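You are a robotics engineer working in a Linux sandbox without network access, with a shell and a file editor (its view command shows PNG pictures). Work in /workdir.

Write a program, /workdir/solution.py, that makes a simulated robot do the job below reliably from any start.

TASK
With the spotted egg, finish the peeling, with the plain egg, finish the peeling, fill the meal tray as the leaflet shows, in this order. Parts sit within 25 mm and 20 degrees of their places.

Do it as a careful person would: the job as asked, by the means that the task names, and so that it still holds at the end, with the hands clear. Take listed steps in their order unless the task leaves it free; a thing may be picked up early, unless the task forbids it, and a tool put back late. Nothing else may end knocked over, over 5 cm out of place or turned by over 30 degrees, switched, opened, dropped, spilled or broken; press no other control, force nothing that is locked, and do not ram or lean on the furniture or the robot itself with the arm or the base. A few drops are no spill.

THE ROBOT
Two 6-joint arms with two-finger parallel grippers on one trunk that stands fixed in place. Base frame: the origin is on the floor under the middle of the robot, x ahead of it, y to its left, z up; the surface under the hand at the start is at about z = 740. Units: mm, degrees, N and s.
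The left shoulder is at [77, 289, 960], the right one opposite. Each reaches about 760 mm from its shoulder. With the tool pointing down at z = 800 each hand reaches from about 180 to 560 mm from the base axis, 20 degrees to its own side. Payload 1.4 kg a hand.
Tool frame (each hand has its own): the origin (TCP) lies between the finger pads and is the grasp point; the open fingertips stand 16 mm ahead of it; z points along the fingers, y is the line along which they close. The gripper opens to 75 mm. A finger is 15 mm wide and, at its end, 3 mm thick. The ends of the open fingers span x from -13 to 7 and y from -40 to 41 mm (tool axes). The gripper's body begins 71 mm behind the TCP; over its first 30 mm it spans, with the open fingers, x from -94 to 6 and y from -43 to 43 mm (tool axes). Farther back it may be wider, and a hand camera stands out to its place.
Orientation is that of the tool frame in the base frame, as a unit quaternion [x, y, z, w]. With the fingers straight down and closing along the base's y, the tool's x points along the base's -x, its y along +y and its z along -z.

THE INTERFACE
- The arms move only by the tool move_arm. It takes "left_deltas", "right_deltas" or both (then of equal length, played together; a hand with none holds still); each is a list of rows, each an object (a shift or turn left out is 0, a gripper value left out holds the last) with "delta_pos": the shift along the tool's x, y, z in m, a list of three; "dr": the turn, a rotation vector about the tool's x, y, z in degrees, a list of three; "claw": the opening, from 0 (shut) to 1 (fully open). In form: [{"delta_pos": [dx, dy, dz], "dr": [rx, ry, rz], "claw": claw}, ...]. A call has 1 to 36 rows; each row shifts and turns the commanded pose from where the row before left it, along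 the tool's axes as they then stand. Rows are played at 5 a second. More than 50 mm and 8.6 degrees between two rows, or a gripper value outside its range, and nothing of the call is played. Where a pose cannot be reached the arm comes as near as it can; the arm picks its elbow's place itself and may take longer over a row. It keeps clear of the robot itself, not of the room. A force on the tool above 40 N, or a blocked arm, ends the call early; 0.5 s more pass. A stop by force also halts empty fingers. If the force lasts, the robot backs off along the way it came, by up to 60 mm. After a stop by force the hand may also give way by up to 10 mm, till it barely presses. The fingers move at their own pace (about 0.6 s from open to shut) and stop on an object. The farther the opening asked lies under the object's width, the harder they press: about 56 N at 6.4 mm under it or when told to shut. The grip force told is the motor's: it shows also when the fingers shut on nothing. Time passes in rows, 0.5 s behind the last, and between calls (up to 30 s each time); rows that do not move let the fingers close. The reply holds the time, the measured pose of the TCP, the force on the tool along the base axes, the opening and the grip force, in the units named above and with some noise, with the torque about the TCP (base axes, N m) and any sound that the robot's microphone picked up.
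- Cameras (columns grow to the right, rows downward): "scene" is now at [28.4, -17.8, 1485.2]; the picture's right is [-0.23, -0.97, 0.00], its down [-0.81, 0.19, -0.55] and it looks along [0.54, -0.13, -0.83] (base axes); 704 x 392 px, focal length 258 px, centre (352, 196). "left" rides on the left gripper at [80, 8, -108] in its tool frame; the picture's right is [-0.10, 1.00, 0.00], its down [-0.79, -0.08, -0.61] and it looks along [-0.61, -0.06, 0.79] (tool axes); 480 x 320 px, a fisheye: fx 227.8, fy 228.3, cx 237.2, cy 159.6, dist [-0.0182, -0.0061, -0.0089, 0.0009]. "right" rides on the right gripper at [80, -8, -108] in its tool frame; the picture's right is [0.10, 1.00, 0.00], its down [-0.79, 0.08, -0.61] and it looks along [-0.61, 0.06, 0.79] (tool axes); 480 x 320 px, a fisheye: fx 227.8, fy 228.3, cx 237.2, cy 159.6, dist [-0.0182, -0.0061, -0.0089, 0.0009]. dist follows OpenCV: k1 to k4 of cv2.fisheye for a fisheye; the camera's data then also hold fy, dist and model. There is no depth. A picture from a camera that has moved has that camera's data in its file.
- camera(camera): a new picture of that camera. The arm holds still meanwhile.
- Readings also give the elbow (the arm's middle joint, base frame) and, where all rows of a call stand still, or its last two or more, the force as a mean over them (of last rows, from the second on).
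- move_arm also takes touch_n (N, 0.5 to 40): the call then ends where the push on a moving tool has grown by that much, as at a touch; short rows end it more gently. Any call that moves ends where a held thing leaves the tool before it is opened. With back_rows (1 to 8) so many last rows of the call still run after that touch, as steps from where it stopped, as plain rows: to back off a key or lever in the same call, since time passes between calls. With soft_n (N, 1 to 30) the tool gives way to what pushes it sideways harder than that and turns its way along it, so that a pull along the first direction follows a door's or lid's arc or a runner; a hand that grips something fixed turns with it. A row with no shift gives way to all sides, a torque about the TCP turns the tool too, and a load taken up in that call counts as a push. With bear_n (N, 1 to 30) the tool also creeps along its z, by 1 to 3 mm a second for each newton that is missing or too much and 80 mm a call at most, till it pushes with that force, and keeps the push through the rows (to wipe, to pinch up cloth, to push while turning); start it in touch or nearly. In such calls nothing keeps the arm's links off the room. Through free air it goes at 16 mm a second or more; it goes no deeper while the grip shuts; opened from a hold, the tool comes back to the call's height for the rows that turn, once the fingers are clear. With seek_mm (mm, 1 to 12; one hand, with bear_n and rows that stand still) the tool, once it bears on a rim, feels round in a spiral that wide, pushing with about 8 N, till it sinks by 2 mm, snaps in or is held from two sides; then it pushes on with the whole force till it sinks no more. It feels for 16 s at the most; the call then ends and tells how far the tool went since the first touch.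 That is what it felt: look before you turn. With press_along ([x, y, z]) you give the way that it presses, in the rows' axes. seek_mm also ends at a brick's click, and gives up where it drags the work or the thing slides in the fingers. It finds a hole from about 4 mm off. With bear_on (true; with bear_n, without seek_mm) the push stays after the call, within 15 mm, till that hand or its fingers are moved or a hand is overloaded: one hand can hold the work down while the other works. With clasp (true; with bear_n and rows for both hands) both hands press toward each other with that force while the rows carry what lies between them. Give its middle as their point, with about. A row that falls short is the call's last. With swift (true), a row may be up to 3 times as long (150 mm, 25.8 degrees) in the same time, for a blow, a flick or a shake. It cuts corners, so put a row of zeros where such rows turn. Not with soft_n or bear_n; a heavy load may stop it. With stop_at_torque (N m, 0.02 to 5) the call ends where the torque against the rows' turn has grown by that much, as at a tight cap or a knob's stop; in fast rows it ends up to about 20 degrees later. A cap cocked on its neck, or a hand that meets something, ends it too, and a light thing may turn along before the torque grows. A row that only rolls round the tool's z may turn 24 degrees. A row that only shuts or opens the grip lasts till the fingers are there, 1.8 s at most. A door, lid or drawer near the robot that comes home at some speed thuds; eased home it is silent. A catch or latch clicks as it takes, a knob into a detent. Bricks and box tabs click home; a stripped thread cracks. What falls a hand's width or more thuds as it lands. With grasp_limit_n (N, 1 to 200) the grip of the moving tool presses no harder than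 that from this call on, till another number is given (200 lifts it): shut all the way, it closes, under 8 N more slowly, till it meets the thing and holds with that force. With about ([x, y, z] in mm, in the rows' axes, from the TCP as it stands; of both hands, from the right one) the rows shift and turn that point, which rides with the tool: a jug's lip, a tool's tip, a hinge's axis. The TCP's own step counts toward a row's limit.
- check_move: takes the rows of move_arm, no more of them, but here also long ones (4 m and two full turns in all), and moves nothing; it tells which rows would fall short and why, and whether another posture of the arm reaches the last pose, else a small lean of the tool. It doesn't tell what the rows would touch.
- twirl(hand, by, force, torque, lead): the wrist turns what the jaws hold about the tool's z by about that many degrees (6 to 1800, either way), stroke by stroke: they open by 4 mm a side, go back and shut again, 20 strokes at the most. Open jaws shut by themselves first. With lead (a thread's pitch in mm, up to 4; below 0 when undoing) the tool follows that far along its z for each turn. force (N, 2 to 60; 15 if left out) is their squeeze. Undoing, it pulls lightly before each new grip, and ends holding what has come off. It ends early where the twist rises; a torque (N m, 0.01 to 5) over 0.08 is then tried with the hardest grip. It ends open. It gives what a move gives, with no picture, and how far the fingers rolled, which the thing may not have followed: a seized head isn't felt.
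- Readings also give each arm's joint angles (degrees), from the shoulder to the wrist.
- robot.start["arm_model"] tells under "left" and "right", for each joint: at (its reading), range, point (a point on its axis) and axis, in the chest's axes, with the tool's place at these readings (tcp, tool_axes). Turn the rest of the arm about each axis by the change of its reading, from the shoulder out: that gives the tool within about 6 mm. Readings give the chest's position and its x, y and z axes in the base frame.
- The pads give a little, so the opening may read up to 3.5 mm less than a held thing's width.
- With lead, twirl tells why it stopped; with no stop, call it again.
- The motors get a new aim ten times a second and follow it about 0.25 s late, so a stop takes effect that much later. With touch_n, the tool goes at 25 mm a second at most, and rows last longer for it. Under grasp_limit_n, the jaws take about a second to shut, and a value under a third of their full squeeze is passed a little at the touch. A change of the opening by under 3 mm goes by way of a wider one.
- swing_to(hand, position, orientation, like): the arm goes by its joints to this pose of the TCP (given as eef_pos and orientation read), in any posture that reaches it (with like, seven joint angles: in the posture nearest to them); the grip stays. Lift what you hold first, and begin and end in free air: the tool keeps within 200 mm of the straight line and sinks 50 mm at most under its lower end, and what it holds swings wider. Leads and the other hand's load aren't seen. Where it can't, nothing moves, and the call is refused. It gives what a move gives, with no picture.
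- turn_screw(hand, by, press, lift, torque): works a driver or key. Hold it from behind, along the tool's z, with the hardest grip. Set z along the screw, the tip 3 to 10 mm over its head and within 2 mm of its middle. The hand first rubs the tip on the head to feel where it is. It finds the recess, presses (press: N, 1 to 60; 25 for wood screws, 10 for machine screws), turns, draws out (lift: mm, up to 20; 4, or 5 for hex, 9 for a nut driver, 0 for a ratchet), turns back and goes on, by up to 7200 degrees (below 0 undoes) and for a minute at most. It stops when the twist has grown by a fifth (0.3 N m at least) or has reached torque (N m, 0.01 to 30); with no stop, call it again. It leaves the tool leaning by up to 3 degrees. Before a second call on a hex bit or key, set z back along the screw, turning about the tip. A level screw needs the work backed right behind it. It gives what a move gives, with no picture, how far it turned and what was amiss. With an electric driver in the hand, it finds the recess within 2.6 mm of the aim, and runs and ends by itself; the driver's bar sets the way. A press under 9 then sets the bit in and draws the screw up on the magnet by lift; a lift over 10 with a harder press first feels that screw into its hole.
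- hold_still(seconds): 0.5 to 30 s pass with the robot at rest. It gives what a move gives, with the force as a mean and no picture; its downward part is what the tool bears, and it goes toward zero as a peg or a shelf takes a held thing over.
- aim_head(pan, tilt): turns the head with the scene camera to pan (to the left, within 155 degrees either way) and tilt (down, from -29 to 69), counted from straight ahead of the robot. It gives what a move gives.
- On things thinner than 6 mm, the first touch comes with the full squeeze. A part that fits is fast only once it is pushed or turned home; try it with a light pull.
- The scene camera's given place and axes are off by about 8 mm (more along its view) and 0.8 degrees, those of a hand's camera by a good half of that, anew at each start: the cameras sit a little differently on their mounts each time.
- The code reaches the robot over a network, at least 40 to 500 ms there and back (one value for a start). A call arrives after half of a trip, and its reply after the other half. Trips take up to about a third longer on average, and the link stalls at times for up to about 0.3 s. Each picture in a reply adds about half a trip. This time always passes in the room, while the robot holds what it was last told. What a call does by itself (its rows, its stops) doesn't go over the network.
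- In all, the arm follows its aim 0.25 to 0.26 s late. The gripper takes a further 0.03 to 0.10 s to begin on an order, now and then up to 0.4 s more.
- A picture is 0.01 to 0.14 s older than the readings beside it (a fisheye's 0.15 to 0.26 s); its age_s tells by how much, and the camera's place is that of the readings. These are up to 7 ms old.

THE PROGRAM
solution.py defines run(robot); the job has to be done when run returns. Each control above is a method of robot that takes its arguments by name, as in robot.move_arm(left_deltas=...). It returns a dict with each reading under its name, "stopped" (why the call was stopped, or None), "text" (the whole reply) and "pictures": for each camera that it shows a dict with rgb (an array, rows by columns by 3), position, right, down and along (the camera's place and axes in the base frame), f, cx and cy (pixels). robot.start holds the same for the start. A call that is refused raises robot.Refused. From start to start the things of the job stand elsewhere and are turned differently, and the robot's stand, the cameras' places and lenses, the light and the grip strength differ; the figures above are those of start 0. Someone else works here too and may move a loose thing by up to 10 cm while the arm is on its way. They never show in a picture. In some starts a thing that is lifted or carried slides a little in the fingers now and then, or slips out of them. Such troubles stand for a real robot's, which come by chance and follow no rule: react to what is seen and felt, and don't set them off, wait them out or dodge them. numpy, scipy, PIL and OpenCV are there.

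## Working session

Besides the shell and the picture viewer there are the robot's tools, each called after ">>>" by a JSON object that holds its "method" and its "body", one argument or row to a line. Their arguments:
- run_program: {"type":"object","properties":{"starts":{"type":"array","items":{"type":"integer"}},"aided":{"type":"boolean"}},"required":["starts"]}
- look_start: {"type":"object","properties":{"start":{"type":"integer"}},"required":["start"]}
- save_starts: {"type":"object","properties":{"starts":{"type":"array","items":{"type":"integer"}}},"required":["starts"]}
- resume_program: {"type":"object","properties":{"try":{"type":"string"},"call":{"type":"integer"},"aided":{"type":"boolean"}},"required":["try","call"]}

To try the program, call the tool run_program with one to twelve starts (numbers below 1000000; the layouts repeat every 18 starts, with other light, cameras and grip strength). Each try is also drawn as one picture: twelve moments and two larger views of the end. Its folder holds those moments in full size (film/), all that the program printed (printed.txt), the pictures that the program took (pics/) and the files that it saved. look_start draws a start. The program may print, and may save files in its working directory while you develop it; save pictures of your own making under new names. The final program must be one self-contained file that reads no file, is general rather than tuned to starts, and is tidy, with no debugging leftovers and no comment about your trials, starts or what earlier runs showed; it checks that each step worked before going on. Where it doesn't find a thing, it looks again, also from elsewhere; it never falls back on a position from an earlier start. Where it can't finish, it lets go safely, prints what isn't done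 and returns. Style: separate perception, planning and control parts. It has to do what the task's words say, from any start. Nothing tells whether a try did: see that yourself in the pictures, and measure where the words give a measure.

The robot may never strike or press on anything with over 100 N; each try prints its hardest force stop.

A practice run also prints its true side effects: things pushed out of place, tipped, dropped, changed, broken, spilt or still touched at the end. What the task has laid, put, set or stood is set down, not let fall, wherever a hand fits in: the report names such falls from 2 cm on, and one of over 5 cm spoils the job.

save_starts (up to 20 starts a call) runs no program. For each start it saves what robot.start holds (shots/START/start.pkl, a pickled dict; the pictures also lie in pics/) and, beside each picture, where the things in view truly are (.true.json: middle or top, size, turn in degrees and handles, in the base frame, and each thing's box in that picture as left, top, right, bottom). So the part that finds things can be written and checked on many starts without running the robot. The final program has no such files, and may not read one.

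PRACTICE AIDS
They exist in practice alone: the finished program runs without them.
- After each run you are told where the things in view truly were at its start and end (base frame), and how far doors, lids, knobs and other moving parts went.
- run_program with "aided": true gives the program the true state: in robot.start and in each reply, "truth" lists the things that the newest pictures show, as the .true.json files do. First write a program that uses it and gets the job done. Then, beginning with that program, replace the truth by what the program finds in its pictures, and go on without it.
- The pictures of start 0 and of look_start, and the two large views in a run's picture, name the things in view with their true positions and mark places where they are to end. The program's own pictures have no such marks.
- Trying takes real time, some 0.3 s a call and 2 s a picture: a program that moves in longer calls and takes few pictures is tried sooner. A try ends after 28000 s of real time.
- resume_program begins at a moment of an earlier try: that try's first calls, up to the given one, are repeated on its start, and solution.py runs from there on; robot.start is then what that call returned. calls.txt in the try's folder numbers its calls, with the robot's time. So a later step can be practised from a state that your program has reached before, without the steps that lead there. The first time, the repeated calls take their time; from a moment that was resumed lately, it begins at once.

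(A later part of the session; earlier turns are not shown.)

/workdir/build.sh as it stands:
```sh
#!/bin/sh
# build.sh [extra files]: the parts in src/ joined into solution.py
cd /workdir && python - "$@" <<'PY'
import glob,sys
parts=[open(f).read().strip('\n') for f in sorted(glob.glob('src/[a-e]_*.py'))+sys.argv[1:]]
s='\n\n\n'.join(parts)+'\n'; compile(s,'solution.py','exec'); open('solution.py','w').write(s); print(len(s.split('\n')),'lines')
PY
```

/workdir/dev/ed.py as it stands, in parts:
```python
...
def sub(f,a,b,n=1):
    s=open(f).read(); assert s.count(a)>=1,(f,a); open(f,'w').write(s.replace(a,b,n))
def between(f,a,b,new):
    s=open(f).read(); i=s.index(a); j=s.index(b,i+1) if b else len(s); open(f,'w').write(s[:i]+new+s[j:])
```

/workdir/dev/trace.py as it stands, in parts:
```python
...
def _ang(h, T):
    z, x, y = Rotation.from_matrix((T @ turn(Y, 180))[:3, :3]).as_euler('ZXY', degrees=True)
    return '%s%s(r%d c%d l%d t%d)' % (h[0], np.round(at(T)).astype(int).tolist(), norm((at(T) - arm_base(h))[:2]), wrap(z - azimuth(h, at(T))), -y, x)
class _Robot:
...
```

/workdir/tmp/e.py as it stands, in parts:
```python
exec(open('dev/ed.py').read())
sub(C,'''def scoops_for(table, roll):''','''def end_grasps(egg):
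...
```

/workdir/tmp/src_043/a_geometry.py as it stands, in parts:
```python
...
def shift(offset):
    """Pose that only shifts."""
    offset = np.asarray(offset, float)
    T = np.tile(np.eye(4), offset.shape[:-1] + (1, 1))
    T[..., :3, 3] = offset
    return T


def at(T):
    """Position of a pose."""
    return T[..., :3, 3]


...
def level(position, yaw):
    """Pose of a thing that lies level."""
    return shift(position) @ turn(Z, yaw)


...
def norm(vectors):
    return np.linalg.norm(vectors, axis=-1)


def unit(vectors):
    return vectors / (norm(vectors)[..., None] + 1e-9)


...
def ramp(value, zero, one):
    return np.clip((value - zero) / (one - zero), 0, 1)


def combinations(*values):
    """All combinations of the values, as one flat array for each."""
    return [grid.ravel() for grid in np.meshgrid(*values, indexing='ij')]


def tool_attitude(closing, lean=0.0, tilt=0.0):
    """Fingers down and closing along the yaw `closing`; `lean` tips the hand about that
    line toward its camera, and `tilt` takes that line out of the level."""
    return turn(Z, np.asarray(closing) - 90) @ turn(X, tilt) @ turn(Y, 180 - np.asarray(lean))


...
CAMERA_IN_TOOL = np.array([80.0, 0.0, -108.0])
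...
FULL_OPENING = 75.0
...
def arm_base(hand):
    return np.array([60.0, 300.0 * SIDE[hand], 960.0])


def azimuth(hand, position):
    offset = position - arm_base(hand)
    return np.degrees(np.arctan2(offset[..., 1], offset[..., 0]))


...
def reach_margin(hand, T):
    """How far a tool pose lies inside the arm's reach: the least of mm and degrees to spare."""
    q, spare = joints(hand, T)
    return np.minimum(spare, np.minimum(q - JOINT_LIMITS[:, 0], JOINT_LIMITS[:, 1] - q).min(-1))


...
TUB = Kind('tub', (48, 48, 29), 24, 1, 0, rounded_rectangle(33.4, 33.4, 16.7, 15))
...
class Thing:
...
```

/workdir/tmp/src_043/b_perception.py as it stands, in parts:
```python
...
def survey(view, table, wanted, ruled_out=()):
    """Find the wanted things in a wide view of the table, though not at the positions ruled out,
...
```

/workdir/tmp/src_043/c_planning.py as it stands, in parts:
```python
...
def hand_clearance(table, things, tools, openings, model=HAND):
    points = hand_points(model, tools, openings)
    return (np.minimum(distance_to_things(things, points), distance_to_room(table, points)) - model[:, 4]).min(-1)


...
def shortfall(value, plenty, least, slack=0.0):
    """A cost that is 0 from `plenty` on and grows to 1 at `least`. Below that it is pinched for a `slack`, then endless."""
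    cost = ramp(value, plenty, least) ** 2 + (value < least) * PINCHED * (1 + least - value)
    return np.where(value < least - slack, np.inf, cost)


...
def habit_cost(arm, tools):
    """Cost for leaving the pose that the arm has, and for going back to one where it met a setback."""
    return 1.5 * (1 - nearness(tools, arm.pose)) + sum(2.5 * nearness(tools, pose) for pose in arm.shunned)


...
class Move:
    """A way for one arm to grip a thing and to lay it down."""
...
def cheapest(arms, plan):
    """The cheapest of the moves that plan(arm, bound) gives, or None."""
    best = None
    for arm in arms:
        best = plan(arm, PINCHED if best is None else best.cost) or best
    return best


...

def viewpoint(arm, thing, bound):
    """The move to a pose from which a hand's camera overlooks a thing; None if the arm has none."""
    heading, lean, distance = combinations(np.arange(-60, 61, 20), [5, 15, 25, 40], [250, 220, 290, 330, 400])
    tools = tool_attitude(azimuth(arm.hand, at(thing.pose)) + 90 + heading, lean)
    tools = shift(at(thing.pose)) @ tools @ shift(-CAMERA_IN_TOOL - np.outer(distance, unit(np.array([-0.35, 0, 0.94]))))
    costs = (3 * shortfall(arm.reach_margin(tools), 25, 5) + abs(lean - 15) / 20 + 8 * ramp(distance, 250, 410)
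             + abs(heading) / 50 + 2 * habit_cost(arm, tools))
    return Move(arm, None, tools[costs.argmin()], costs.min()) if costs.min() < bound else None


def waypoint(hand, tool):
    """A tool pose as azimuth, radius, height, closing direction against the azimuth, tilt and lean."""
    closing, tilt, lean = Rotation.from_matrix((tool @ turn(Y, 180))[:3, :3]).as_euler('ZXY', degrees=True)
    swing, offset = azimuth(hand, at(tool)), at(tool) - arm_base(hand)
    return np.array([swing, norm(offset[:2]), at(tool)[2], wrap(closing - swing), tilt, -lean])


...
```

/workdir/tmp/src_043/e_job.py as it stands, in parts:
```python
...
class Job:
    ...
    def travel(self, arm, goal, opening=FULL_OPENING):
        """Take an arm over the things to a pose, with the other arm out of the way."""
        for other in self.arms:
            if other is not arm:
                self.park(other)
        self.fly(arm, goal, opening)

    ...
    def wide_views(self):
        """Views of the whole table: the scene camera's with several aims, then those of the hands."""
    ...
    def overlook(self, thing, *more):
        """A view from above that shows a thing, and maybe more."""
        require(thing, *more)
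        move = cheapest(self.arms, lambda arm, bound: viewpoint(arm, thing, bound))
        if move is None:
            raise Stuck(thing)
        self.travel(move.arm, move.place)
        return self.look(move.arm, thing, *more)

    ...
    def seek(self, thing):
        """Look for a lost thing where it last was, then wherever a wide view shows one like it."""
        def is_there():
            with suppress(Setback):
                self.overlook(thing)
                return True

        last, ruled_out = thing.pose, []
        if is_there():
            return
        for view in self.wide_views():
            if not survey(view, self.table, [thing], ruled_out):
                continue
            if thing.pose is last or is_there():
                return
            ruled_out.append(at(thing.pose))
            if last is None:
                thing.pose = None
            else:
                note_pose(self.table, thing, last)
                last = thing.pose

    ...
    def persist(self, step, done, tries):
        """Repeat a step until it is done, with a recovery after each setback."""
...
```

```bash
cd /workdir; cat src/d_control.py; grep -n -i "body\|itself" runs/0[34]*/printed.txt | head -20; grep -l "robot's body" runs/*/calls.txt runs/*/trace.txt 2>/dev/null | head -30
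```

```text
# ======================================================================
# Control
# ======================================================================

LEAST_SPARE = 1.5                                       # mm of reach that keep the elbow from going straight
OUTWARD_DRIFT = 0.35                                    # of the hand, for each mm that its command lies below it
GAUGE_DOUBT = np.array([2.2, 0.8, 0.8])                 # of a measured height and tilt
JOINT_DOUBT = np.array([4.0, 0.5, 1.0, 1.5, 0.7, 2.0])  # of the arm's height and of the joints' readings


class Setback(Exception):
    """A step did not go as planned; the job looks again and retries."""
    tries_used = 1


class Lost(Setback):
    """A thing is not where it was thought to be."""
    reason = 'is not where it was expected'

    def __init__(self, thing):
        super().__init__(f'the {thing.name} {self.reason}')
        self.thing = thing


class Missed(Lost):
    """The closing fingers did not find a thing, and may have pushed it."""
    reason = 'was not between the fingers'


class Stuck(Lost):
    """No move can be planned with a thing where it is thought to be; another look seldom helps."""
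    reason = 'leaves no way to go on'
    tries_used = 7


def require(*things):
    for thing in things:
        if thing.pose is None:
            raise Lost(thing)


class Arm:
    """One arm with its gripper and camera. Its poses are true ones: the readings with their errors added."""

    def __init__(self, robot, hand):
        self.robot, self.hand = robot, hand
        self.gaugings = []              # errors in height and tilt measured on vessels, each with its joint slopes
        self.joint_errors = np.zeros(6)
        self.unexplained = np.zeros(3)  # what those leave of the error that was measured last
        self.mounts = []                # measured errors of the camera's place on the hand
        self.shunned = []               # poses at which the present step met a setback
        self.tint = TABLE_TINT
        self._take(robot.start)
        self.command = self.measured_at = self.reading
        self.trim = np.zeros(6)         # what the command must be ahead of the pose, for sag and friction

    def _take(self, reply):
        self.reading = shift(reply[self.hand + '_eef_pos'])
        self.reading[:3, :3] = Rotation.from_quat(reply[self.hand + '_orientation']).as_matrix()
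        self.opening = reply[self.hand + '_opening']

    def bias(self, tools):
        """The step from tool poses as they are read to the true ones."""
        away = norm(at(tools) - at(self.measured_at)) + 5 * angle_between(tools, self.measured_at)
        error = joint_slopes(self.hand, tools) @ self.joint_errors + np.multiply.outer(ramp(away, 700, 80), self.unexplained)
        return error @ np.eye(6)[2:5]

    def correct(self, step, gauged):
        """Take note of a measured error of the tool's pose; one `gauged` on a vessel also tells of the joints."""
        slopes, error = joint_slopes(self.hand, self.reading), step_between(self.reading, nudged(self.pose, step))[2:5]
        if gauged:
            self.gaugings.append(np.c_[slopes, error] / GAUGE_DOUBT[:, None])
            rows = np.vstack([*self.gaugings, np.c_[np.diag(1 / JOINT_DOUBT), np.zeros(6)]])
            self.joint_errors = np.linalg.lstsq(rows[:, :-1], rows[:, -1], rcond=None)[0]
        self.unexplained, self.measured_at = error - slopes @ self.joint_errors, self.reading

    @property
    def pose(self):
        return nudged(self.reading, self.bias(self.reading))

    @property
    def aim(self):
        """The pose that the arm was last told to take."""
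        untrimmed = nudged(self.command, -self.trim)
        return nudged(untrimmed, self.bias(untrimmed))

    def as_read(self, tools):
        return nudged(tools, -self.bias(nudged(tools, -self.bias(tools))))

    def reach_margin(self, tools, *changes):
        """The least margin of tool poses, and of those that the changes make of them."""
        tools = nudged(tools, -self.bias(tools))
        return np.min([reach_margin(self.hand, poses) for poses in (tools, *(change(tools) for change in changes))], 0)

    def _within_reach(self, commands):
        inward = unit((arm_base(self.hand) - at(commands)) * [1, 1, 0])
        for _ in range(25):
            commands = shift(inward * (joints(self.hand, commands)[1] < LEAST_SPARE)[:, None]) @ commands
        return commands

    def _play(self, commands, opening=None, **options):
        """Send a row for each commanded pose."""
        rows, before = [], self.command
        for command in commands:
            step = step_between(np.eye(4), inverse(before) @ command)
            count = int(max(norm(step[:3]) / 49, norm(step[3:]) / 8.4)) + 1
            for pose in nudged(np.eye(4), np.outer(np.arange(count), step / count)):
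                rows.append({'delta_pos': (pose[:3, :3].T @ step[:3] / count / 1000).tolist(), 'dr': (step[3:] / count).tolist()})
            before = command
        if opening is not None:
            rows[0]['claw'] = float(np.clip(opening / FULL_OPENING, 0, 1))
        for first in range(0, len(rows), 36):
            try:
                reply = self.robot.move_arm(**{self.hand + '_deltas': rows[first:first + 36]}, **options)
            except self.robot.Refused as refusal:
                raise Setback(f'a move of the {self.hand} arm was refused: {refusal}') from refusal
            self._take(reply)
            if reply['stopped'] or 'out of reach' in reply['text']:
                self.command, self.trim = self.reading, np.zeros(6)
                raise Setback(f"the {self.hand} arm stopped: {reply['stopped'] or 'out of reach'}")
        self.command = commands[-1]

    def follow(self, path, opening=None):
        self._play(self._within_reach(nudged(self.as_read(path), self.trim)), opening)

    def fly(self, path, sag, opening=None):
        """Follow a long path. The command begins as far above it as the arm now hangs, and ends `sag` above it."""
        lag = max(at(self.command)[2] - at(self.reading)[2] - sag, 0)
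        self.trim = np.r_[sag * Z, 0, 0, 0]
        self.follow(lifted(path, np.linspace(lag, 0, len(path))[:, None]), opening)

    def take_up_slack(self):
        """Carry the present lag of the arm over to the moves that follow."""
        self.trim = step_between(self.reading, self.command)

    def go(self, goal, pace, opening=None):
        """Go straight to a pose."""
        self.follow(straight(self.aim, goal, pace), opening)

    def settle(self, goal, tolerance=1.3, axes=(1, 1, 1)):
        """Correct the command until the tool is at a pose, along the given base axes."""
        for _ in range(3):
            miss = step_between(self.pose, goal) * np.r_[axes, 1, 1, 1]
            if norm(miss[:3]) < tolerance:
                return
            self.trim = (self.trim + 0.9 * miss).clip([-14] * 3 + [-4] * 3, [14] * 3 + [4] * 3)
            self.go(goal, 8)

    def rise(self, height):
        """Lift the hand straight up by about a height, however far it hangs behind."""
        goal = lifted(self.pose, height)
        self.go(goal, 10)
        short = at(goal)[2] - at(self.pose)[2]
        if short > 12:
            self.go(lifted(goal, short), 10)

    def come_over(self, goal, height, above, opening=None):
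        """Come to rest exactly at above(goal, height), from somewhat higher up."""
        self.take_up_slack()
        now = at(self.pose)[2] - at(goal)[2]
        if norm(at(above(goal, now)) - at(self.pose)) > 3 or angle_between(self.pose, goal) > 3:
            self.go(above(goal, max(now, height)), 15, opening)
        self.go(above(goal, height), 15, opening)
        self.settle(above(goal, height), 2.0, (1, 1, 0))

    def come_down(self, goal):
        """Bring the open hand down on a pose from just above it."""
        self.take_up_slack()
        start = raised(goal, at(self.pose)[2] - at(goal)[2])
        if norm(at(start) - at(self.pose)) > 1.5:
            self.go(start, 8)
            self.settle(start, 1.5, (1, 1, 0))
        self.go(goal, 9)

    def set_fingers(self, opening, rows=3):
        self._play([self.command] * rows, opening)

    def grip(self, force):
        self._play([self.command] * 2, 0, grasp_limit_n=force)
        self.wait_for_fingers()

    def wait_for_fingers(self):
        for _ in range(5):
            before = self.opening
            self._play([self.command] * 2)
            if abs(self.opening - before) < 0.6:
                return

    def _pressing(self, pose, depth):
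        """The aim with which the tool presses straight down at a pose. The soft joints
        give way outward under a load, so that aim lies inward as well as below."""
        inward = unit((arm_base(self.hand) - at(pose)) * [1, 1, 0])
        return shift(depth * (OUTWARD_DRIFT * inward - Z)) @ pose

    def stroke_down(self, length, enough):
        """Push the hand down step by step, for a length or until `enough()`; returns how far it went."""
        start, gone, depth = self.pose, 0.0, 5.0
        while gone < length and depth < 36 and not enough():
            depth += 4
            self.go(self._pressing(lifted(start, -gone), depth), 6)
            gone, depth = at(start)[2] - at(self.pose)[2], depth + gone - (at(start)[2] - at(self.pose)[2])
        self.go(self.pose, 12)
        return gone

    def rest_on_floor(self, pose, depth):
        """Lower the hand at a pose until it stays behind a command that lies a depth below it."""
        for _ in range(3):
            height = at(self.pose)[2]
            self.go(lifted(pose, height - at(pose)[2] - depth), 8)
            if at(self.pose)[2] > height - depth / 3:
                return

    def scoop(self, pose, depth, opening):
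        """Rest the lower finger on the floor at a pose, and work it under what lies before it:
        the fingers close step by step to an opening, and the hand follows them down."""
        self.rest_on_floor(pose, depth)
        for narrower in np.linspace(self.opening, opening, 5)[1:]:
            self.go(lifted(self.aim, abs(pose[2, 1]) * (narrower - self.opening) / 2), 2, narrower)

    def scour(self, pose, depth, sway):
        """Press what is held on the floor at a pose, and draw it to and fro along the closing line."""
        self.take_up_slack()
        pressed, across = self._pressing(pose, depth), sway * unit(pose[:3, 1] * [1, 1, 0])
        for side in (0, 1, -1, 1, -1, 0):
            self.go(shift(side * across) @ pressed, 12)
        self.go(pose, 12)

    def draw(self, start, end, depth):
        """Press the fingers on something at one pose, draw them to another and lift them."""
        self.take_up_slack()
        self.go(lifted(start, 12), 12)
        self.settle(lifted(start, 12), 2.0)
        self.take_up_slack()
        self.go(self._pressing(start, depth), 8)
        self.go(self._pressing(end, depth), 7)
        self.go(lifted(self.pose), 15)

    def look(self):
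        """A view of the hand's camera once it is steady, with the hand itself marked as hidden."""
        for _ in range(4):
            before = self.reading
            self._play([self.command])
            if norm(step_between(before, self.reading) * [1, 1, 1, 3, 3, 3]) < 2.5:
                break
        picture = self.robot.camera(camera=self.hand)['pictures'][self.hand]
        view = View(picture, camera_pose(picture), self.tint)
        self.tint = view.tint
        mount = inverse(self.reading) @ view.pose
        if len(self.mounts) < 5 and self.opening > FULL_OPENING - 1.5:
            error = mount_error(view, self.reading)
            if error is not None:
                self.mounts.append(step_between(mount, inverse(self.reading) @ nudged(view.pose, error)))
        view.pose = self.pose @ nudged(mount, np.median(self.mounts or [np.zeros(6)], 0))
        hide_hand(view, self.pose, self.opening)
        return view
runs/043_start50/trace.txt
```

```bash
cd /workdir; grep -n -B4 -A4 "robot's body" runs/043_start50/trace.txt | cut -c1-420; cat dev/trace.py | head -80
```

```text
202-490 t828 look#75 r[261, -343, 799](r205 c85 l0 t0) bias [1.8 0.6 0.9] by [ 0. -0.  0.] MISSING tub cpu0.2
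203-490 t828 SETBACK the tub is not where it was expected
204-495 t835 let go 76.2
205-495 t835 plan cpu0.0 None
206:496 t839    >> ["right hand out of reach, approached as far as the arm can: row 17 (row 17: the arm would meet the robot's body; short by 2.0 mm and 5.0 degrees)"]
207-499 t842 survey cpu0.1 tub(-3,-3,0;0) leaflet [691.8  29.1  -7.2]
208-499 t842 plan cpu0.0 None
209:500 t845    >> ["right hand out of reach, approached as far as the arm can: row 7 (row 7: the arm would meet the robot's body; short by 29.0 mm and 6.0 degrees)"]
210-503 t848 survey cpu0.1 leaflet [691.8  29.1  -7.2]
211-505 t850 survey cpu0.1 leaflet [691.8  29.1  -7.2]
212-507 t851 survey cpu0.1 leaflet [691.8  29.1  -7.2]
213-510 t855 survey cpu0.2 leaflet [691.8  29.1  -7.2]


# ---- development trace
import time as _time, pickle as _pickle, traceback as _tb
np.set_printoptions(precision=1, suppress=True, linewidth=200)
_LOG = open('trace.txt', 'w', buffering=1); _LOOKS = []; _S = {'t': 0, 'truth': None, 'pics': 0, 'calls': 0}
_KIND = {'spotted egg':EGG,'plain egg':EGG,'steel meal tray':TRAY,'rice cake roll':ROLL,'fried tempeh':TEMPEH,'chilli sauce tub':TUB,'tangerine':TANGERINE,'green peeling dish':DISH,'serving platter':PLATTER}
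def _log(*a): print('%3d t%.0f' % (_S['calls'], _S['t']), *a, file=_LOG)
def _ang(h, T):
    z, x, y = Rotation.from_matrix((T @ turn(Y, 180))[:3, :3]).as_euler('ZXY', degrees=True)
    return '%s%s(r%d c%d l%d t%d)' % (h[0], np.round(at(T)).astype(int).tolist(), norm((at(T) - arm_base(h))[:2]), wrap(z - azimuth(h, at(T))), -y, x)
class _Robot:
    def __init__(s, r): s.r = r; s.start = r.start; s.Refused = r.Refused
    def __getattr__(s, n):
        def call(**k):
            _S['calls'] += 1
            r = getattr(s.r, n)(**k); _S['t'] = r.get('t', _S['t'])
            if n == 'camera': _S['truth'] = r.get('truth'); _S['pics'] += 1; _S['picture'] = r['pictures'][k['camera']]
            x = [l for l in r['text'].split('\n') if not l.startswith(('t:', 'left_', 'right_', 'chest', 'head pan', 'left joints', 'right joints', 'stops so far'))]
            if x and n == 'move_arm': _log('   >>', x)
            return r
        return call
def _wrap(cls, name, after):
    f = getattr(cls, name) if cls else globals()[name]
    def g(*a, **k):
        t = _time.process_time(); r = f(*a, **k); after(r, _time.process_time() - t, *a, **k); return r
    setattr(cls, name, g) if cls else globals().__setitem__(name, g)
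def _err(th):
    c = [t for t in _S['truth'] or [] if _KIND.get(t['name']) is th.kind and (th.kind is not EGG or t['name'] == th.name)]
    if not c: return '%s%s' % (th.name[:4], np.round(at(th.pose)[:2]).astype(int).tolist())
    t = min(c, key=lambda t: norm(np.subtract(t['centre'], at(th.pose))))
    return '%s(%.0f,%.0f,%.0f;%.0f)' % (th.name[:4], *(at(th.pose) - t['centre']), wrap(yaw_of(th.pose) - t['yaw'], th.kind.period) if th.kind.period else 0) + ('~%.0f' % (np.degrees(np.arccos(np.clip(th.pose[2, :3] @ [0, -.375, .927], -1, 1))) - t['tilt']) if th.kind is EGG else '')
_look0 = Job.look; _insp0 = inspect; _alook0 = Arm.look; _take0 = Arm._take
def _take(s, r): s.reply = r; _take0(s, r)
Arm._take = _take
_cor0 = Arm.correct
def _cor(s, *a): _S['bias'] = s.bias(s.reading); _cor0(s, *a)
Arm.correct = _cor
def inspect(view, *a):
    r = _insp0(view, *a); _S['seen'] = (view, r[0]); return r
def _look(s, arm, *wanted):
    before = {t.name: t.pose for t in s.table.things}; hold = s.hold; t = _time.process_time(); cal = bool(arm.gaugings); _S['seen'] = None
    try: return _look0(s, arm, *wanted)
    finally:
      if _S['seen']:
        view, shown = _S['seen']; bias = _S['bias']; view = view.moved(arm.pose @ inverse(nudged(arm.reading, bias)))
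        _LOOKS.append(dict(picture={k: v for k, v in _S['picture'].items() if k != 'rgb'}, jpg=cv2.imencode('.png', view.rgb[..., ::-1])[1], hand=arm.hand, reading=arm.reading, opening=arm.opening, bias0=bias, bias=arm.bias(arm.reading), cam=view.pose,
            before=before, after={t.name: t.pose for t in s.table.things}, shown=[t.name for t in shown], wanted=[t.name for t in wanted], held=s.held and s.held.name, hold0=hold, hold=s.hold, truth=_S['truth'], leaflet=s.table.leaflet, calibrated=cal, tint=view.tint, litter=s.table.litter.astype(np.uint8)))
        _log('look#%d' % (len(_LOOKS) - 1), _ang(arm.hand, arm.pose), 'bias', arm.bias(arm.reading)[2:5], 'by', (arm.bias(arm.reading) - bias)[2:5], *map(_err, shown), *['MISSING ' + w.name for w in wanted if w not in shown],
             *(['held', _err(s.held), 'same' if s.hold is hold else step_between(hold, s.hold)] if s.held else []), 'cpu%.1f' % (_time.process_time() - t))
Job.look = _look
_wrap(None, 'cheapest', lambda r, t, *a: _log('plan cpu%.1f' % t, r and r.grasp and '%.1f %s -> %s gap%.0f' % (r.cost, _ang(r.arm.hand, r.grasp.tool), _ang(r.arm.hand, r.place), r.grasp.gap)))
_wrap(None, 'survey', lambda r, t, v, tb, *w: _log('survey cpu%.1f' % t, *map(_err, r), 'leaflet', tb.leaflet is not None and np.r_[at(tb.leaflet)[:2], yaw_of(tb.leaflet)]))
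_wrap(None, 'litter_at', lambda r, t, tb, p, rad: rad == 36 and _log('area', r))
_wrap(Arm, 'grip', lambda r, t, s, f: _log('grip', f, _ang(s.hand, s.pose), 'opening', s.opening, 'force', s.reply[s.hand + '_grasp_force']))
_wrap(Arm, 'stroke_down', lambda r, t, s, *a: _log('pressed %.1f' % r, _ang(s.hand, s.pose), 'opening', s.opening))
_sc0 = Arm.scour
def _sc(s, p, *a):
    go = s.go; got = []
    def g(*a): go(*a); d = at(s.pose) - at(p); y = unit(p[:3, 1] * [1, 1, 0]); got.append('%.0f/%.0f/%.0f(%.1f)' % (dot(d, y), dot(d, np.cross(Z, y)), d[2], s.opening))
    s.go = g
    try: _sc0(s, p, *a)
    finally: del s.go; _log('scoured', _ang(s.hand, s.pose), *got)
Arm.scour = _sc
_dr0 = Arm.draw
def _dr(s, p, *a):
    go = s.go; got = []
    def g(*a): go(*a); got.append(str(at(s.pose) - at(p)))
    s.go = g
    try: _dr0(s, p, *a)
    finally: del s.go; _log('drew', at(a[0]) - at(p), *got[-3:-1])
Arm.draw = _dr
_wrap(Arm, 'rest_on_floor', lambda r, t, s, g, d: _log('rested', _ang(s.hand, s.pose), 'miss', step_between(g, s.pose), 'aim', at(s.aim) - at(s.pose)))
_wrap(Arm, 'come_down', lambda r, t, s, g: _log('down', _ang(s.hand, s.pose), 'miss', step_between(g, s.pose)))
_wrap(Arm, 'scoop', lambda r, t, s, g, *a: _log('scooped', _ang(s.hand, s.pose), 'miss', step_between(g, s.pose), 'aim', at(s.aim) - at(s.pose), s.opening))
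for _n in ('rub_flanks', 'scour_egg'): _wrap(Job, _n, lambda r, t, s, e, *w: _log('RUB', e.name, np.array(list(w[-1].values())), 'up', e.pose[2, :3] * 10))
_wrap(Job, 'let_go', lambda r, t, s, a, o, **k: _log('let go %.1f' % o))
_wrap(Job, 'serve', lambda r, t, s, f, *a: _log('SERVED', f.name, f.pose is not None and step_between(meal_place(s.table, f), levelled(f.pose))[[0, 1, 5]]))
_wrap(Job, 'peel', lambda r, t, s, e: _log('PEELED', e.name, r))
_wrap(Job, 'draw_nearer', lambda r, t, s, e: _log('DRAWN', e.name, r, at(e.pose), yaw_of(e.pose)))
```

```bash
cd /workdir; cat > tmp/ed1.py <<'EOF'
exec(open('dev/ed.py').read())
sub(E, '''        def is_there():
            with suppress(Setback):
                self.overlook(thing)
                return True

        last, ruled_out = thing.pose, []
        if is_there():
            return
        for view in self.wide_views():
            if not survey(view, self.table, [thing], ruled_out):
                continue
            if thing.pose is last or is_there():
                return
''', '''        last, ruled_out = thing.pose, []
        with suppress(Setback):
            self.overlook(thing)
            return
        for view in self.wide_views():
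            if not survey(view, self.table, [thing], ruled_out):
                continue
            with suppress(Lost):
                if thing.pose is not last:
                    self.overlook(thing)
                return
''')
sub(C, '''combinations(np.arange(-60, 61, 20), [5, 15, 25, 40], [250, 220, 290, 330, 400])''', '''combinations(np.arange(-60, 61, 20), [-20, -8, 5, 15, 25, 40], [250, 220, 290, 330, 400])''')
sub(C, '''    costs = (3 * shortfall(arm.reach_margin(tools), 25, 5) + abs(lean - 15) / 20 + 8 * ramp(distance, 250, 410)
             + abs(heading) / 50 + 2 * habit_cost(arm, tools))
''', '''    off_body = norm((at(tools @ shift(CAMERA_IN_TOOL)) - arm_base(arm.hand))[:, :2])
    costs = (3 * shortfall(arm.reach_margin(tools), 25, 5) + 3 * shortfall(off_body, 190, 130) + abs(lean - 15) / 20
             + 8 * ramp(distance, 250, 410) + abs(heading) / 50 + 2 * habit_cost(arm, tools))
''')
EOF
cat dev/ed.py; python tmp/ed1.py
cat > dev/viewprobe.py <<'EOF'

def run(robot):
    job = Job(robot); table = job.table
    job.persist(job.find_all, lambda: table.things == table.everything, 1)
    for x in (205, 245, 300):
        for y in (-520, -400, -300, -200, -100, 0, 100, 200, 300, 400, 520):
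            th = Thing('x', TUB, level([x, y, 755], 0))
            move = cheapest(job.arms, lambda arm, bound: viewpoint(arm, th, bound))
            if move is None:
                print(x, y, 'none'); continue
            try:
                job.travel(move.arm, move.place); r = 'ok'
            except Setback as e:
                r = str(e)
            print(x, y, _ang(move.arm.hand, move.place), '%.1f' % move.cost, 'room %.0f' % hand_clearance(table, [], move.place[None], np.array([75.]))[0], r)
EOF
./build.sh dev/trace.py dev/viewprobe.py
```

```text
A,B,C,D,E=['/workdir/src/'+n for n in ('a_geometry.py','b_perception.py','c_planning.py','d_control.py','e_job.py')]
def sub(f,a,b,n=1):
    s=open(f).read(); assert s.count(a)>=1,(f,a); open(f,'w').write(s.replace(a,b,n))
def between(f,a,b,new):
    s=open(f).read(); i=s.index(a); j=s.index(b,i+1) if b else len(s); open(f,'w').write(s[:i]+new+s[j:])
2686 lines
```

>>> {"method": "run_program", "body": {
  "starts": [0],
  "aided": true
}}

```text
start 0: the program ran to its end; ended at 158 s after 51 calls; force stops 0; side effects: none; picture: runs/044_start0/film.png
truly, at the start (base frame, mm): spotted egg middle [540.0, 220.0, 765.0], turned -16.0 degrees; plain egg middle [535.0, 138.0, 765.0], turned 9.0 degrees; steel meal tray middle [449.0, -105.0, 753.0], turned 2.0 degrees; rice cake roll middle [680.0, -426.0, 762.0], turned -93.0 degrees; rice cake roll middle [612.0, -422.0, 762.0], turned -93.0 degrees; fried tempeh middle [542.0, -378.0, 753.0], turned -88.0 degrees; chilli sauce tub middle [338.0, -320.0, 754.0], turned 16.0 degrees; tangerine middle [468.0, -394.0, 767.0], turned -93.0 degrees; green peeling dish middle [540.0, 180.0, 755.0], turned -90.0 degrees; serving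 platter middle [575.0, -420.0, 747.0], turned -93.0 degrees
truly, at the end (base frame, mm): spotted egg middle [540.0, 220.0, 765.0], turned -16.0 degrees; plain egg middle [535.0, 138.0, 765.0], turned 9.0 degrees; steel meal tray middle [449.0, -105.0, 753.0], turned 2.0 degrees; rice cake roll middle [680.0, -426.0, 762.0], turned -93.0 degrees; rice cake roll middle [612.0, -422.0, 762.0], turned -93.0 degrees; fried tempeh middle [542.0, -378.0, 753.0], turned -88.0 degrees; chilli sauce tub middle [338.0, -320.0, 754.0], turned 16.0 degrees; tangerine middle [468.0, -394.0, 767.0], turned -93.0 degrees; serving platter middle [575.0, -420.0, 747.0], turned -93.0 degrees; green peeling dish middle [540.0, 180.0, 755.0], turned -90.0 degrees
205 -520 r[184, -514, 851](r246 c43 l15 t0) 3.5 room -24 ok
205 -400 l[187, -315, 847](r628 c0 l40 t0) 4.5 room -46 the left arm stopped: out of reach
205 -300 l[191, -242, 866](r557 c0 l25 t0) 3.3 room -34 the left arm stopped: out of reach
205 -200 l[194, -162, 875](r480 c0 l15 t0) 3.0 room -29 ok
205 -100 l[191, -63, 875](r385 c0 l15 t0) 3.0 room -31 ok
205 0 l[195, 20, 851](r310 c0 l15 t0) 3.0 room -33 the left arm stopped: out of reach
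205 100 r[191, 63, 875](r385 c0 l15 t0) 3.0 room -31 the right arm stopped: out of reach
205 200 r[194, 162, 875](r480 c0 l15 t0) 3.0 room -29 the right arm stopped: out of reach
205 300 r[191, 242, 866](r557 c0 l25 t0) 3.6 room -34 the right arm stopped: out of reach
205 400 r[187, 315, 847](r628 c0 l40 t0) 4.4 room -46 the right arm stopped: out of reach
205 520 l[202, 516, 853](r258 c0 l5 t0) 3.8 room -26 ok
245 -520 r[233, -506, 880](r269 c0 l5 t0) 2.8 room 7 ok
245 -400 r[244, -360, 875](r193 c-70 l15 t0) 4.2 room 7 ok
245 -300 l[219, -217, 847](r541 c0 l40 t0) 4.2 room -32 ok
245 -200 l[237, -179, 851](r510 c0 l15 t0) 2.3 room -7 ok
245 -100 l[228, -64, 875](r401 c0 l15 t0) 3.0 room -4 ok
245 0 l[224, 34, 875](r312 c0 l15 t0) 3.0 room -6 ok
245 100 r[228, 64, 875](r401 c0 l15 t0) 3.0 room -4 ok
245 200 r[231, 163, 875](r493 c0 l15 t0) 3.0 room -1 ok
245 300 r[219, 217, 847](r541 c0 l40 t0) 3.9 room -32 the right arm stopped: out of reach
245 400 l[260, 408, 852](r227 c0 l-7 t0) 4.2 room 39 ok
245 520 l[242, 516, 853](r282 c0 l5 t0) 3.5 room 1 ok
300 -520 r[271, -493, 875](r285 c0 l15 t0) 1.7 room 28 ok
300 -400 r[290, -380, 851](r243 c-43 l15 t0) 3.9 room 27 ok
300 -300 r[317, -300, 852](r256 c0 l-7 t0) 4.2 room 39 ok
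300 -200 l[274, -146, 866](r494 c0 l25 t0) 3.5 room 10 ok
300 -100 l[289, -81, 851](r444 c0 l15 t0) 2.5 room 20 ok
300 0 l[275, 31, 875](r344 c0 l15 t0) 3.0 room 28 ok
300 100 r[280, 66, 875](r426 c0 l15 t0) 3.0 room 30 ok
300 200 r[274, 146, 866](r494 c0 l25 t0) 3.5 room 10 ok
300 300 l[317, 300, 852](r256 c0 l-7 t0) 4.2 room 39 ok
300 400 l[290, 380, 851](r243 c43 l15 t0) 3.9 room 27 ok
300 520 l[284, 505, 851](r303 c0 l15 t0) 3.0 room 16 ok
```

```bash
cd /workdir; grep ">>" runs/044_start0/trace.txt | cut -c1-250; ls runs/044_start0 runs/044_start0/film
```

```text
runs/044_start0:
calls.txt
film
film.png
moves.txt
pics
printed.txt
solution.py
trace.txt

runs/044_start0/film:
00_0s.png
01_10s.png
02_26s.png
03_40s.png
04_54s.png
05_65s.png
06_81s.png
07_94s.png
08_112s.png
09_128s.png
10_150s.png
11_158s.png
```

View /workdir/runs/044_start0/film.png

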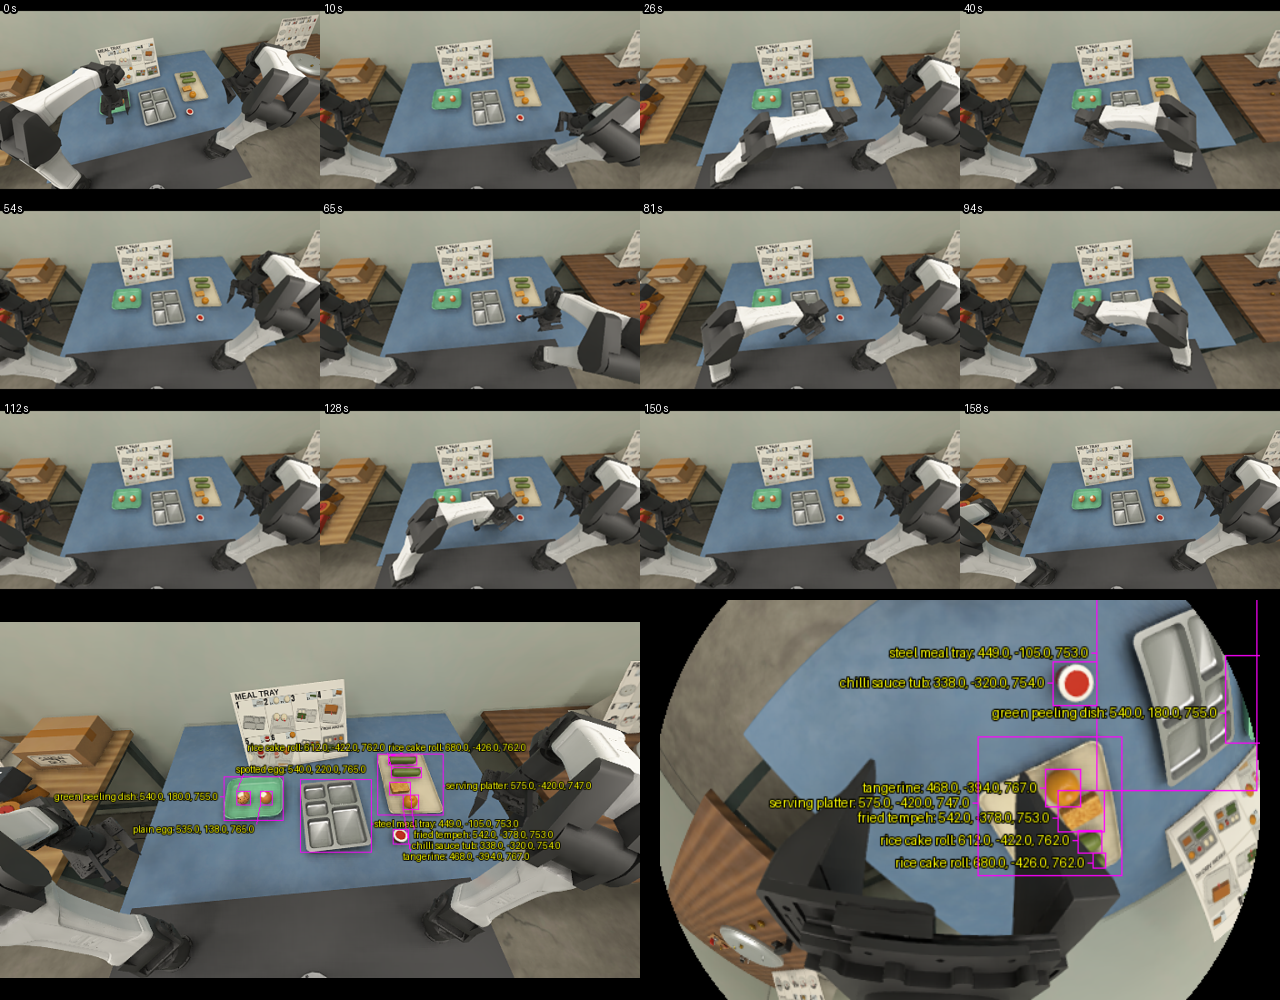

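```bash
cd /workdir; cat runs/044_start0/trace.txt | head; head -30 runs/044_start0/calls.txt | cut -c1-200; tail -40 dev/trace.py
```

```text
  0 t0 survey cpu3.4 dish[551, 200] tray[457, -89] plat[587, -403] firs[628, -408] seco[696, -412] tub[350, -304] spot[557, 239] plai[551, 154] temp[558, -364] tang[481, -378] leaflet [724.7  17.3   8.6]
  0 t0 plan cpu0.0 None
  0 t0 plan cpu0.0 None
  0 t0 plan cpu0.0 None
  0 t0 plan cpu0.0 None
  0 t0 plan cpu0.0 None
  0 t0 plan cpu0.0 None
  0 t0 plan cpu0.0 None
  0 t0 plan cpu0.0 None
  0 t0 plan cpu0.0 None
1 3.6 s move_arm
2 4.8 s aim_head
3 4.9 s camera
4 10.2 s move_arm
5 12.0 s move_arm
6 19.9 s move_arm
7 21.6 s move_arm
8 22.9 s move_arm
9 25.6 s move_arm
10 27.9 s move_arm
11 30.0 s move_arm
12 34.8 s move_arm
13 40.4 s move_arm
14 42.7 s move_arm
15 44.6 s move_arm
16 45.9 s move_arm
17 53.8 s move_arm
18 55.8 s move_arm
19 57.4 s move_arm
20 59.0 s move_arm
21 60.5 s move_arm
22 65.1 s move_arm
23 68.0 s move_arm
24 75.8 s move_arm
25 76.6 s move_arm
26 78.2 s move_arm
27 80.9 s move_arm
28 83.7 s move_arm
29 88.1 s move_arm
30 93.7 s move_arm
def _sc(s, p, *a):
    go = s.go; got = []
    def g(*a): go(*a); d = at(s.pose) - at(p); y = unit(p[:3, 1] * [1, 1, 0]); got.append('%.0f/%.0f/%.0f(%.1f)' % (dot(d, y), dot(d, np.cross(Z, y)), d[2], s.opening))
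    s.go = g
    try: _sc0(s, p, *a)
    finally: del s.go; _log('scoured', _ang(s.hand, s.pose), *got)
Arm.scour = _sc
_dr0 = Arm.draw
def _dr(s, p, *a):
    go = s.go; got = []
    def g(*a): go(*a); got.append(str(at(s.pose) - at(p)))
    s.go = g
    try: _dr0(s, p, *a)
    finally: del s.go; _log('drew', at(a[0]) - at(p), *got[-3:-1])
Arm.draw = _dr
_wrap(Arm, 'rest_on_floor', lambda r, t, s, g, d: _log('rested', _ang(s.hand, s.pose), 'miss', step_between(g, s.pose), 'aim', at(s.aim) - at(s.pose)))
_wrap(Arm, 'come_down', lambda r, t, s, g: _log('down', _ang(s.hand, s.pose), 'miss', step_between(g, s.pose)))
_wrap(Arm, 'scoop', lambda r, t, s, g, *a: _log('scooped', _ang(s.hand, s.pose), 'miss', step_between(g, s.pose), 'aim', at(s.aim) - at(s.pose), s.opening))
for _n in ('rub_flanks', 'scour_egg'): _wrap(Job, _n, lambda r, t, s, e, *w: _log('RUB', e.name, np.array(list(w[-1].values())), 'up', e.pose[2, :3] * 10))
_wrap(Job, 'let_go', lambda r, t, s, a, o, **k: _log('let go %.1f' % o))
_wrap(Job, 'serve', lambda r, t, s, f, *a: _log('SERVED', f.name, f.pose is not None and step_between(meal_place(s.table, f), levelled(f.pose))[[0, 1, 5]]))
_wrap(Job, 'peel', lambda r, t, s, e: _log('PEELED', e.name, r))
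_wrap(Job, 'draw_nearer', lambda r, t, s, e: _log('DRAWN', e.name, r, at(e.pose), yaw_of(e.pose)))
_wrap(None, 'relay_places', lambda r, t, *a: _log('relay cpu%.1f' % t, r and len(r.cost)))
_rec0 = Job.recover
def _rec(s):
    _log('SETBACK', s.setback); _S['n'] = _S.get('n', 0) + 1
    if _S['n'] > 14: raise RuntimeError('too many setbacks')
    return _rec0(s)
Job.recover = _rec
_run0 = run
def run(robot):
    try: _run0(_Robot(robot))
    except Exception: _log(_tb.format_exc()); print(_tb.format_exc()[-500:])
    finally: _log('end pics', _S['pics'], 'cpu %.0f' % _time.process_time()); _pickle.dump(_LOOKS, open('looks.pkl', 'wb'))
_MOV = open('moves.txt', 'w', buffering=1); _play0 = Arm._play
def _play(s, commands, *a, **k):
    try: _play0(s, commands, *a, **k)
    finally: print(_S['calls'], len(commands), _ang(s.hand, s.pose), 'cmd-read', step_between(s.reading, commands[-1]), 'trim', s.trim, 'open', s.opening, 'F', s.reply[s.hand + '_ft_force'], 'j', s.reply.get(s.hand + '_joint angles'), file=_MOV)
Arm._play = _play
```

```bash
cd /workdir; cat > tmp/ed1.py <<'EOF'
exec(open('dev/ed.py').read())
between(C, 'def viewpoint(', 'def waypoint(', '''def viewpoint(table, thing, arm, bound):
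    """The move to a pose from which a hand's camera overlooks a thing; None if the arm has none."""
    heading, lean, distance = combinations(np.arange(-60, 61, 20), [-32, -20, -8, 5, 15, 25, 40], [250, 220, 290, 330, 400])
    tools = tool_attitude(azimuth(arm.hand, at(thing.pose)) + 90 + heading, lean)
    tools = shift(at(thing.pose)) @ tools @ shift(-CAMERA_IN_TOOL - np.outer(distance, unit(np.array([-0.35, 0, 0.94]))))
    off_body = np.minimum(hand_clearance(table, [], tools, np.full(len(tools), FULL_OPENING)),
                          norm((at(tools @ shift(CAMERA_IN_TOOL)) - arm_base(arm.hand))[:, :2]) - 120)
    costs = (3 * shortfall(arm.reach_margin(tools), 25, 5) + 3 * shortfall(off_body, 40, 10) + abs(lean - 15) / 20
             + 8 * ramp(distance, 250, 410) + abs(heading) / 50 + 2 * habit_cost(arm, tools))
    return Move(arm, None, tools[costs.argmin()], costs.min()) if costs.min() < bound else None


''')
sub(E, 'cheapest(self.arms, lambda arm, bound: viewpoint(arm, thing, bound))', 'cheapest(self.arms, partial(viewpoint, self.table, thing))')
EOF
python tmp/ed1.py
cat > dev/viewprobe.py <<'EOF'

def run(robot):
    job = Job(_Robot(robot)); table = job.table
    job.persist(job.find_all, lambda: table.things == table.everything, 1)
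    for x in (205, 245, 300):
        for y in (-520, -400, -300, -200, -100, 0, 100, 200, 300, 400, 520):
            th = Thing('x', TUB, level([x, y, 755], 0))
            move = cheapest(job.arms, partial(viewpoint, table, th))
            if move is None:
                print(x, y, 'none'); continue
            try:
                job.travel(move.arm, move.place); r = 'ok'
            except Setback as e:
                r = str(e)
            print(x, y, _ang(move.arm.hand, move.place), '%.1f' % move.cost, 'room %.0f' % hand_clearance(table, [], move.place[None], np.array([75.]))[0], r)
EOF
./build.sh dev/trace.py dev/viewprobe.py; grep -rn "viewpoint" dev/*.py | cut -c1-140
```

```text
2687 lines
dev/viewprobe.py:8:            move = cheapest(job.arms, partial(viewpoint, table, th))
```

>>> {"method": "run_program", "body": {
  "starts": [0],
  "aided": true
}}

```text
start 0: the program ran to its end; ended at 105 s after 43 calls; force stops 0; side effects: none; picture: runs/045_start0/film.png
truly, at the start (base frame, mm): spotted egg middle [540.0, 220.0, 765.0], turned -16.0 degrees; plain egg middle [535.0, 138.0, 765.0], turned 9.0 degrees; steel meal tray middle [449.0, -105.0, 753.0], turned 2.0 degrees; rice cake roll middle [680.0, -426.0, 762.0], turned -93.0 degrees; rice cake roll middle [612.0, -422.0, 762.0], turned -93.0 degrees; fried tempeh middle [542.0, -378.0, 753.0], turned -88.0 degrees; chilli sauce tub middle [338.0, -320.0, 754.0], turned 16.0 degrees; tangerine middle [468.0, -394.0, 767.0], turned -93.0 degrees; green peeling dish middle [540.0, 180.0, 755.0], turned -90.0 degrees; serving platter middle [575.0, -420.0, 747.0], turned -93.0 degrees
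truly, at the end (base frame, mm): spotted egg middle [540.0, 220.0, 765.0], turned -16.0 degrees; plain egg middle [535.0, 138.0, 765.0], turned 9.0 degrees; steel meal tray middle [449.0, -105.0, 753.0], turned 2.0 degrees; rice cake roll middle [680.0, -426.0, 762.0], turned -93.0 degrees; rice cake roll middle [612.0, -422.0, 762.0], turned -93.0 degrees; fried tempeh middle [542.0, -378.0, 753.0], turned -88.0 degrees; chilli sauce tub middle [338.0, -320.0, 754.0], turned 16.0 degrees; tangerine middle [468.0, -394.0, 767.0], turned -93.0 degrees; serving platter middle [575.0, -420.0, 747.0], turned -93.0 degrees; green peeling dish middle [540.0, 180.0, 755.0], turned -90.0 degrees
205 -520 r[222, -519, 852](r272 c56 l-7 t0) 4.1 room 31 ok
205 -400 r[240, -409, 846](r210 c16 l-19 t0) 5.2 room 39 ok
205 -300 r[260, -300, 837](r199 c0 l-31 t0) 5.6 room 39 ok
205 -200 r[240, -191, 846](r210 c-16 l-19 t0) 5.2 room 39 ok
205 -100 r[241, -91, 846](r276 c-35 l-19 t0) 5.6 room 39 ok
205 0 l[222, -1, 852](r341 c57 l-7 t0) 5.7 room 30 ok
205 100 l[241, 91, 846](r276 c35 l-19 t0) 5.6 room 39 ok
205 200 l[240, 191, 846](r210 c16 l-19 t0) 5.2 room 39 ok
205 300 l[260, 300, 837](r199 c0 l-31 t0) 5.6 room 39 ok
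205 400 l[240, 409, 846](r210 c-16 l-19 t0) 5.2 room 39 ok
205 520 l[222, 519, 852](r272 c-56 l-7 t0) 5.6 room 31 ok
245 -520 r[254, -525, 881](r297 c19 l-8 t0) 3.8 room 38 ok
245 -400 r[260, -408, 852](r227 c0 l-7 t0) 4.2 room 39 ok
245 -300 r[282, -300, 846](r221 c0 l-19 t0) 4.8 room 39 ok
245 -200 r[260, -192, 852](r227 c0 l-7 t0) 4.2 room 39 ok
245 -100 r[240, -101, 853](r268 c-40 l5 t0) 4.3 room 36 ok
245 0 l[240, 0, 853](r349 c60 l5 t0) 4.7 room 37 ok
245 100 l[240, 101, 853](r268 c40 l5 t0) 4.3 room 36 ok
245 200 l[260, 192, 852](r227 c0 l-7 t0) 4.2 room 39 ok
245 300 l[282, 300, 846](r221 c0 l-19 t0) 4.8 room 39 ok
245 400 l[260, 408, 852](r227 c0 l-7 t0) 4.2 room 39 ok
245 520 l[240, 519, 853](r283 c-40 l5 t0) 4.5 room 33 ok
300 -520 r[271, -493, 875](r285 c0 l15 t0) 2.1 room 28 ok
300 -400 r[295, -398, 853](r254 c0 l5 t0) 3.5 room 38 ok
300 -300 r[295, -298, 853](r234 c-20 l5 t0) 4.0 room 38 ok
300 -200 r[295, -202, 853](r254 c0 l5 t0) 3.5 room 38 ok
300 -100 l[280, -66, 875](r426 c0 l15 t0) 3.3 room 30 ok
300 0 l[297, 4, 853](r378 c0 l5 t0) 3.2 room 38 ok
300 100 r[280, 66, 875](r426 c0 l15 t0) 3.3 room 30 ok
300 200 l[295, 202, 853](r254 c0 l5 t0) 3.5 room 38 ok
300 300 l[295, 302, 853](r234 c-20 l5 t0) 4.0 room 38 ok
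300 400 l[295, 398, 853](r254 c0 l5 t0) 3.5 room 38 ok
300 520 l[263, 505, 875](r288 c-22 l15 t0) 3.5 room 36 ok
```

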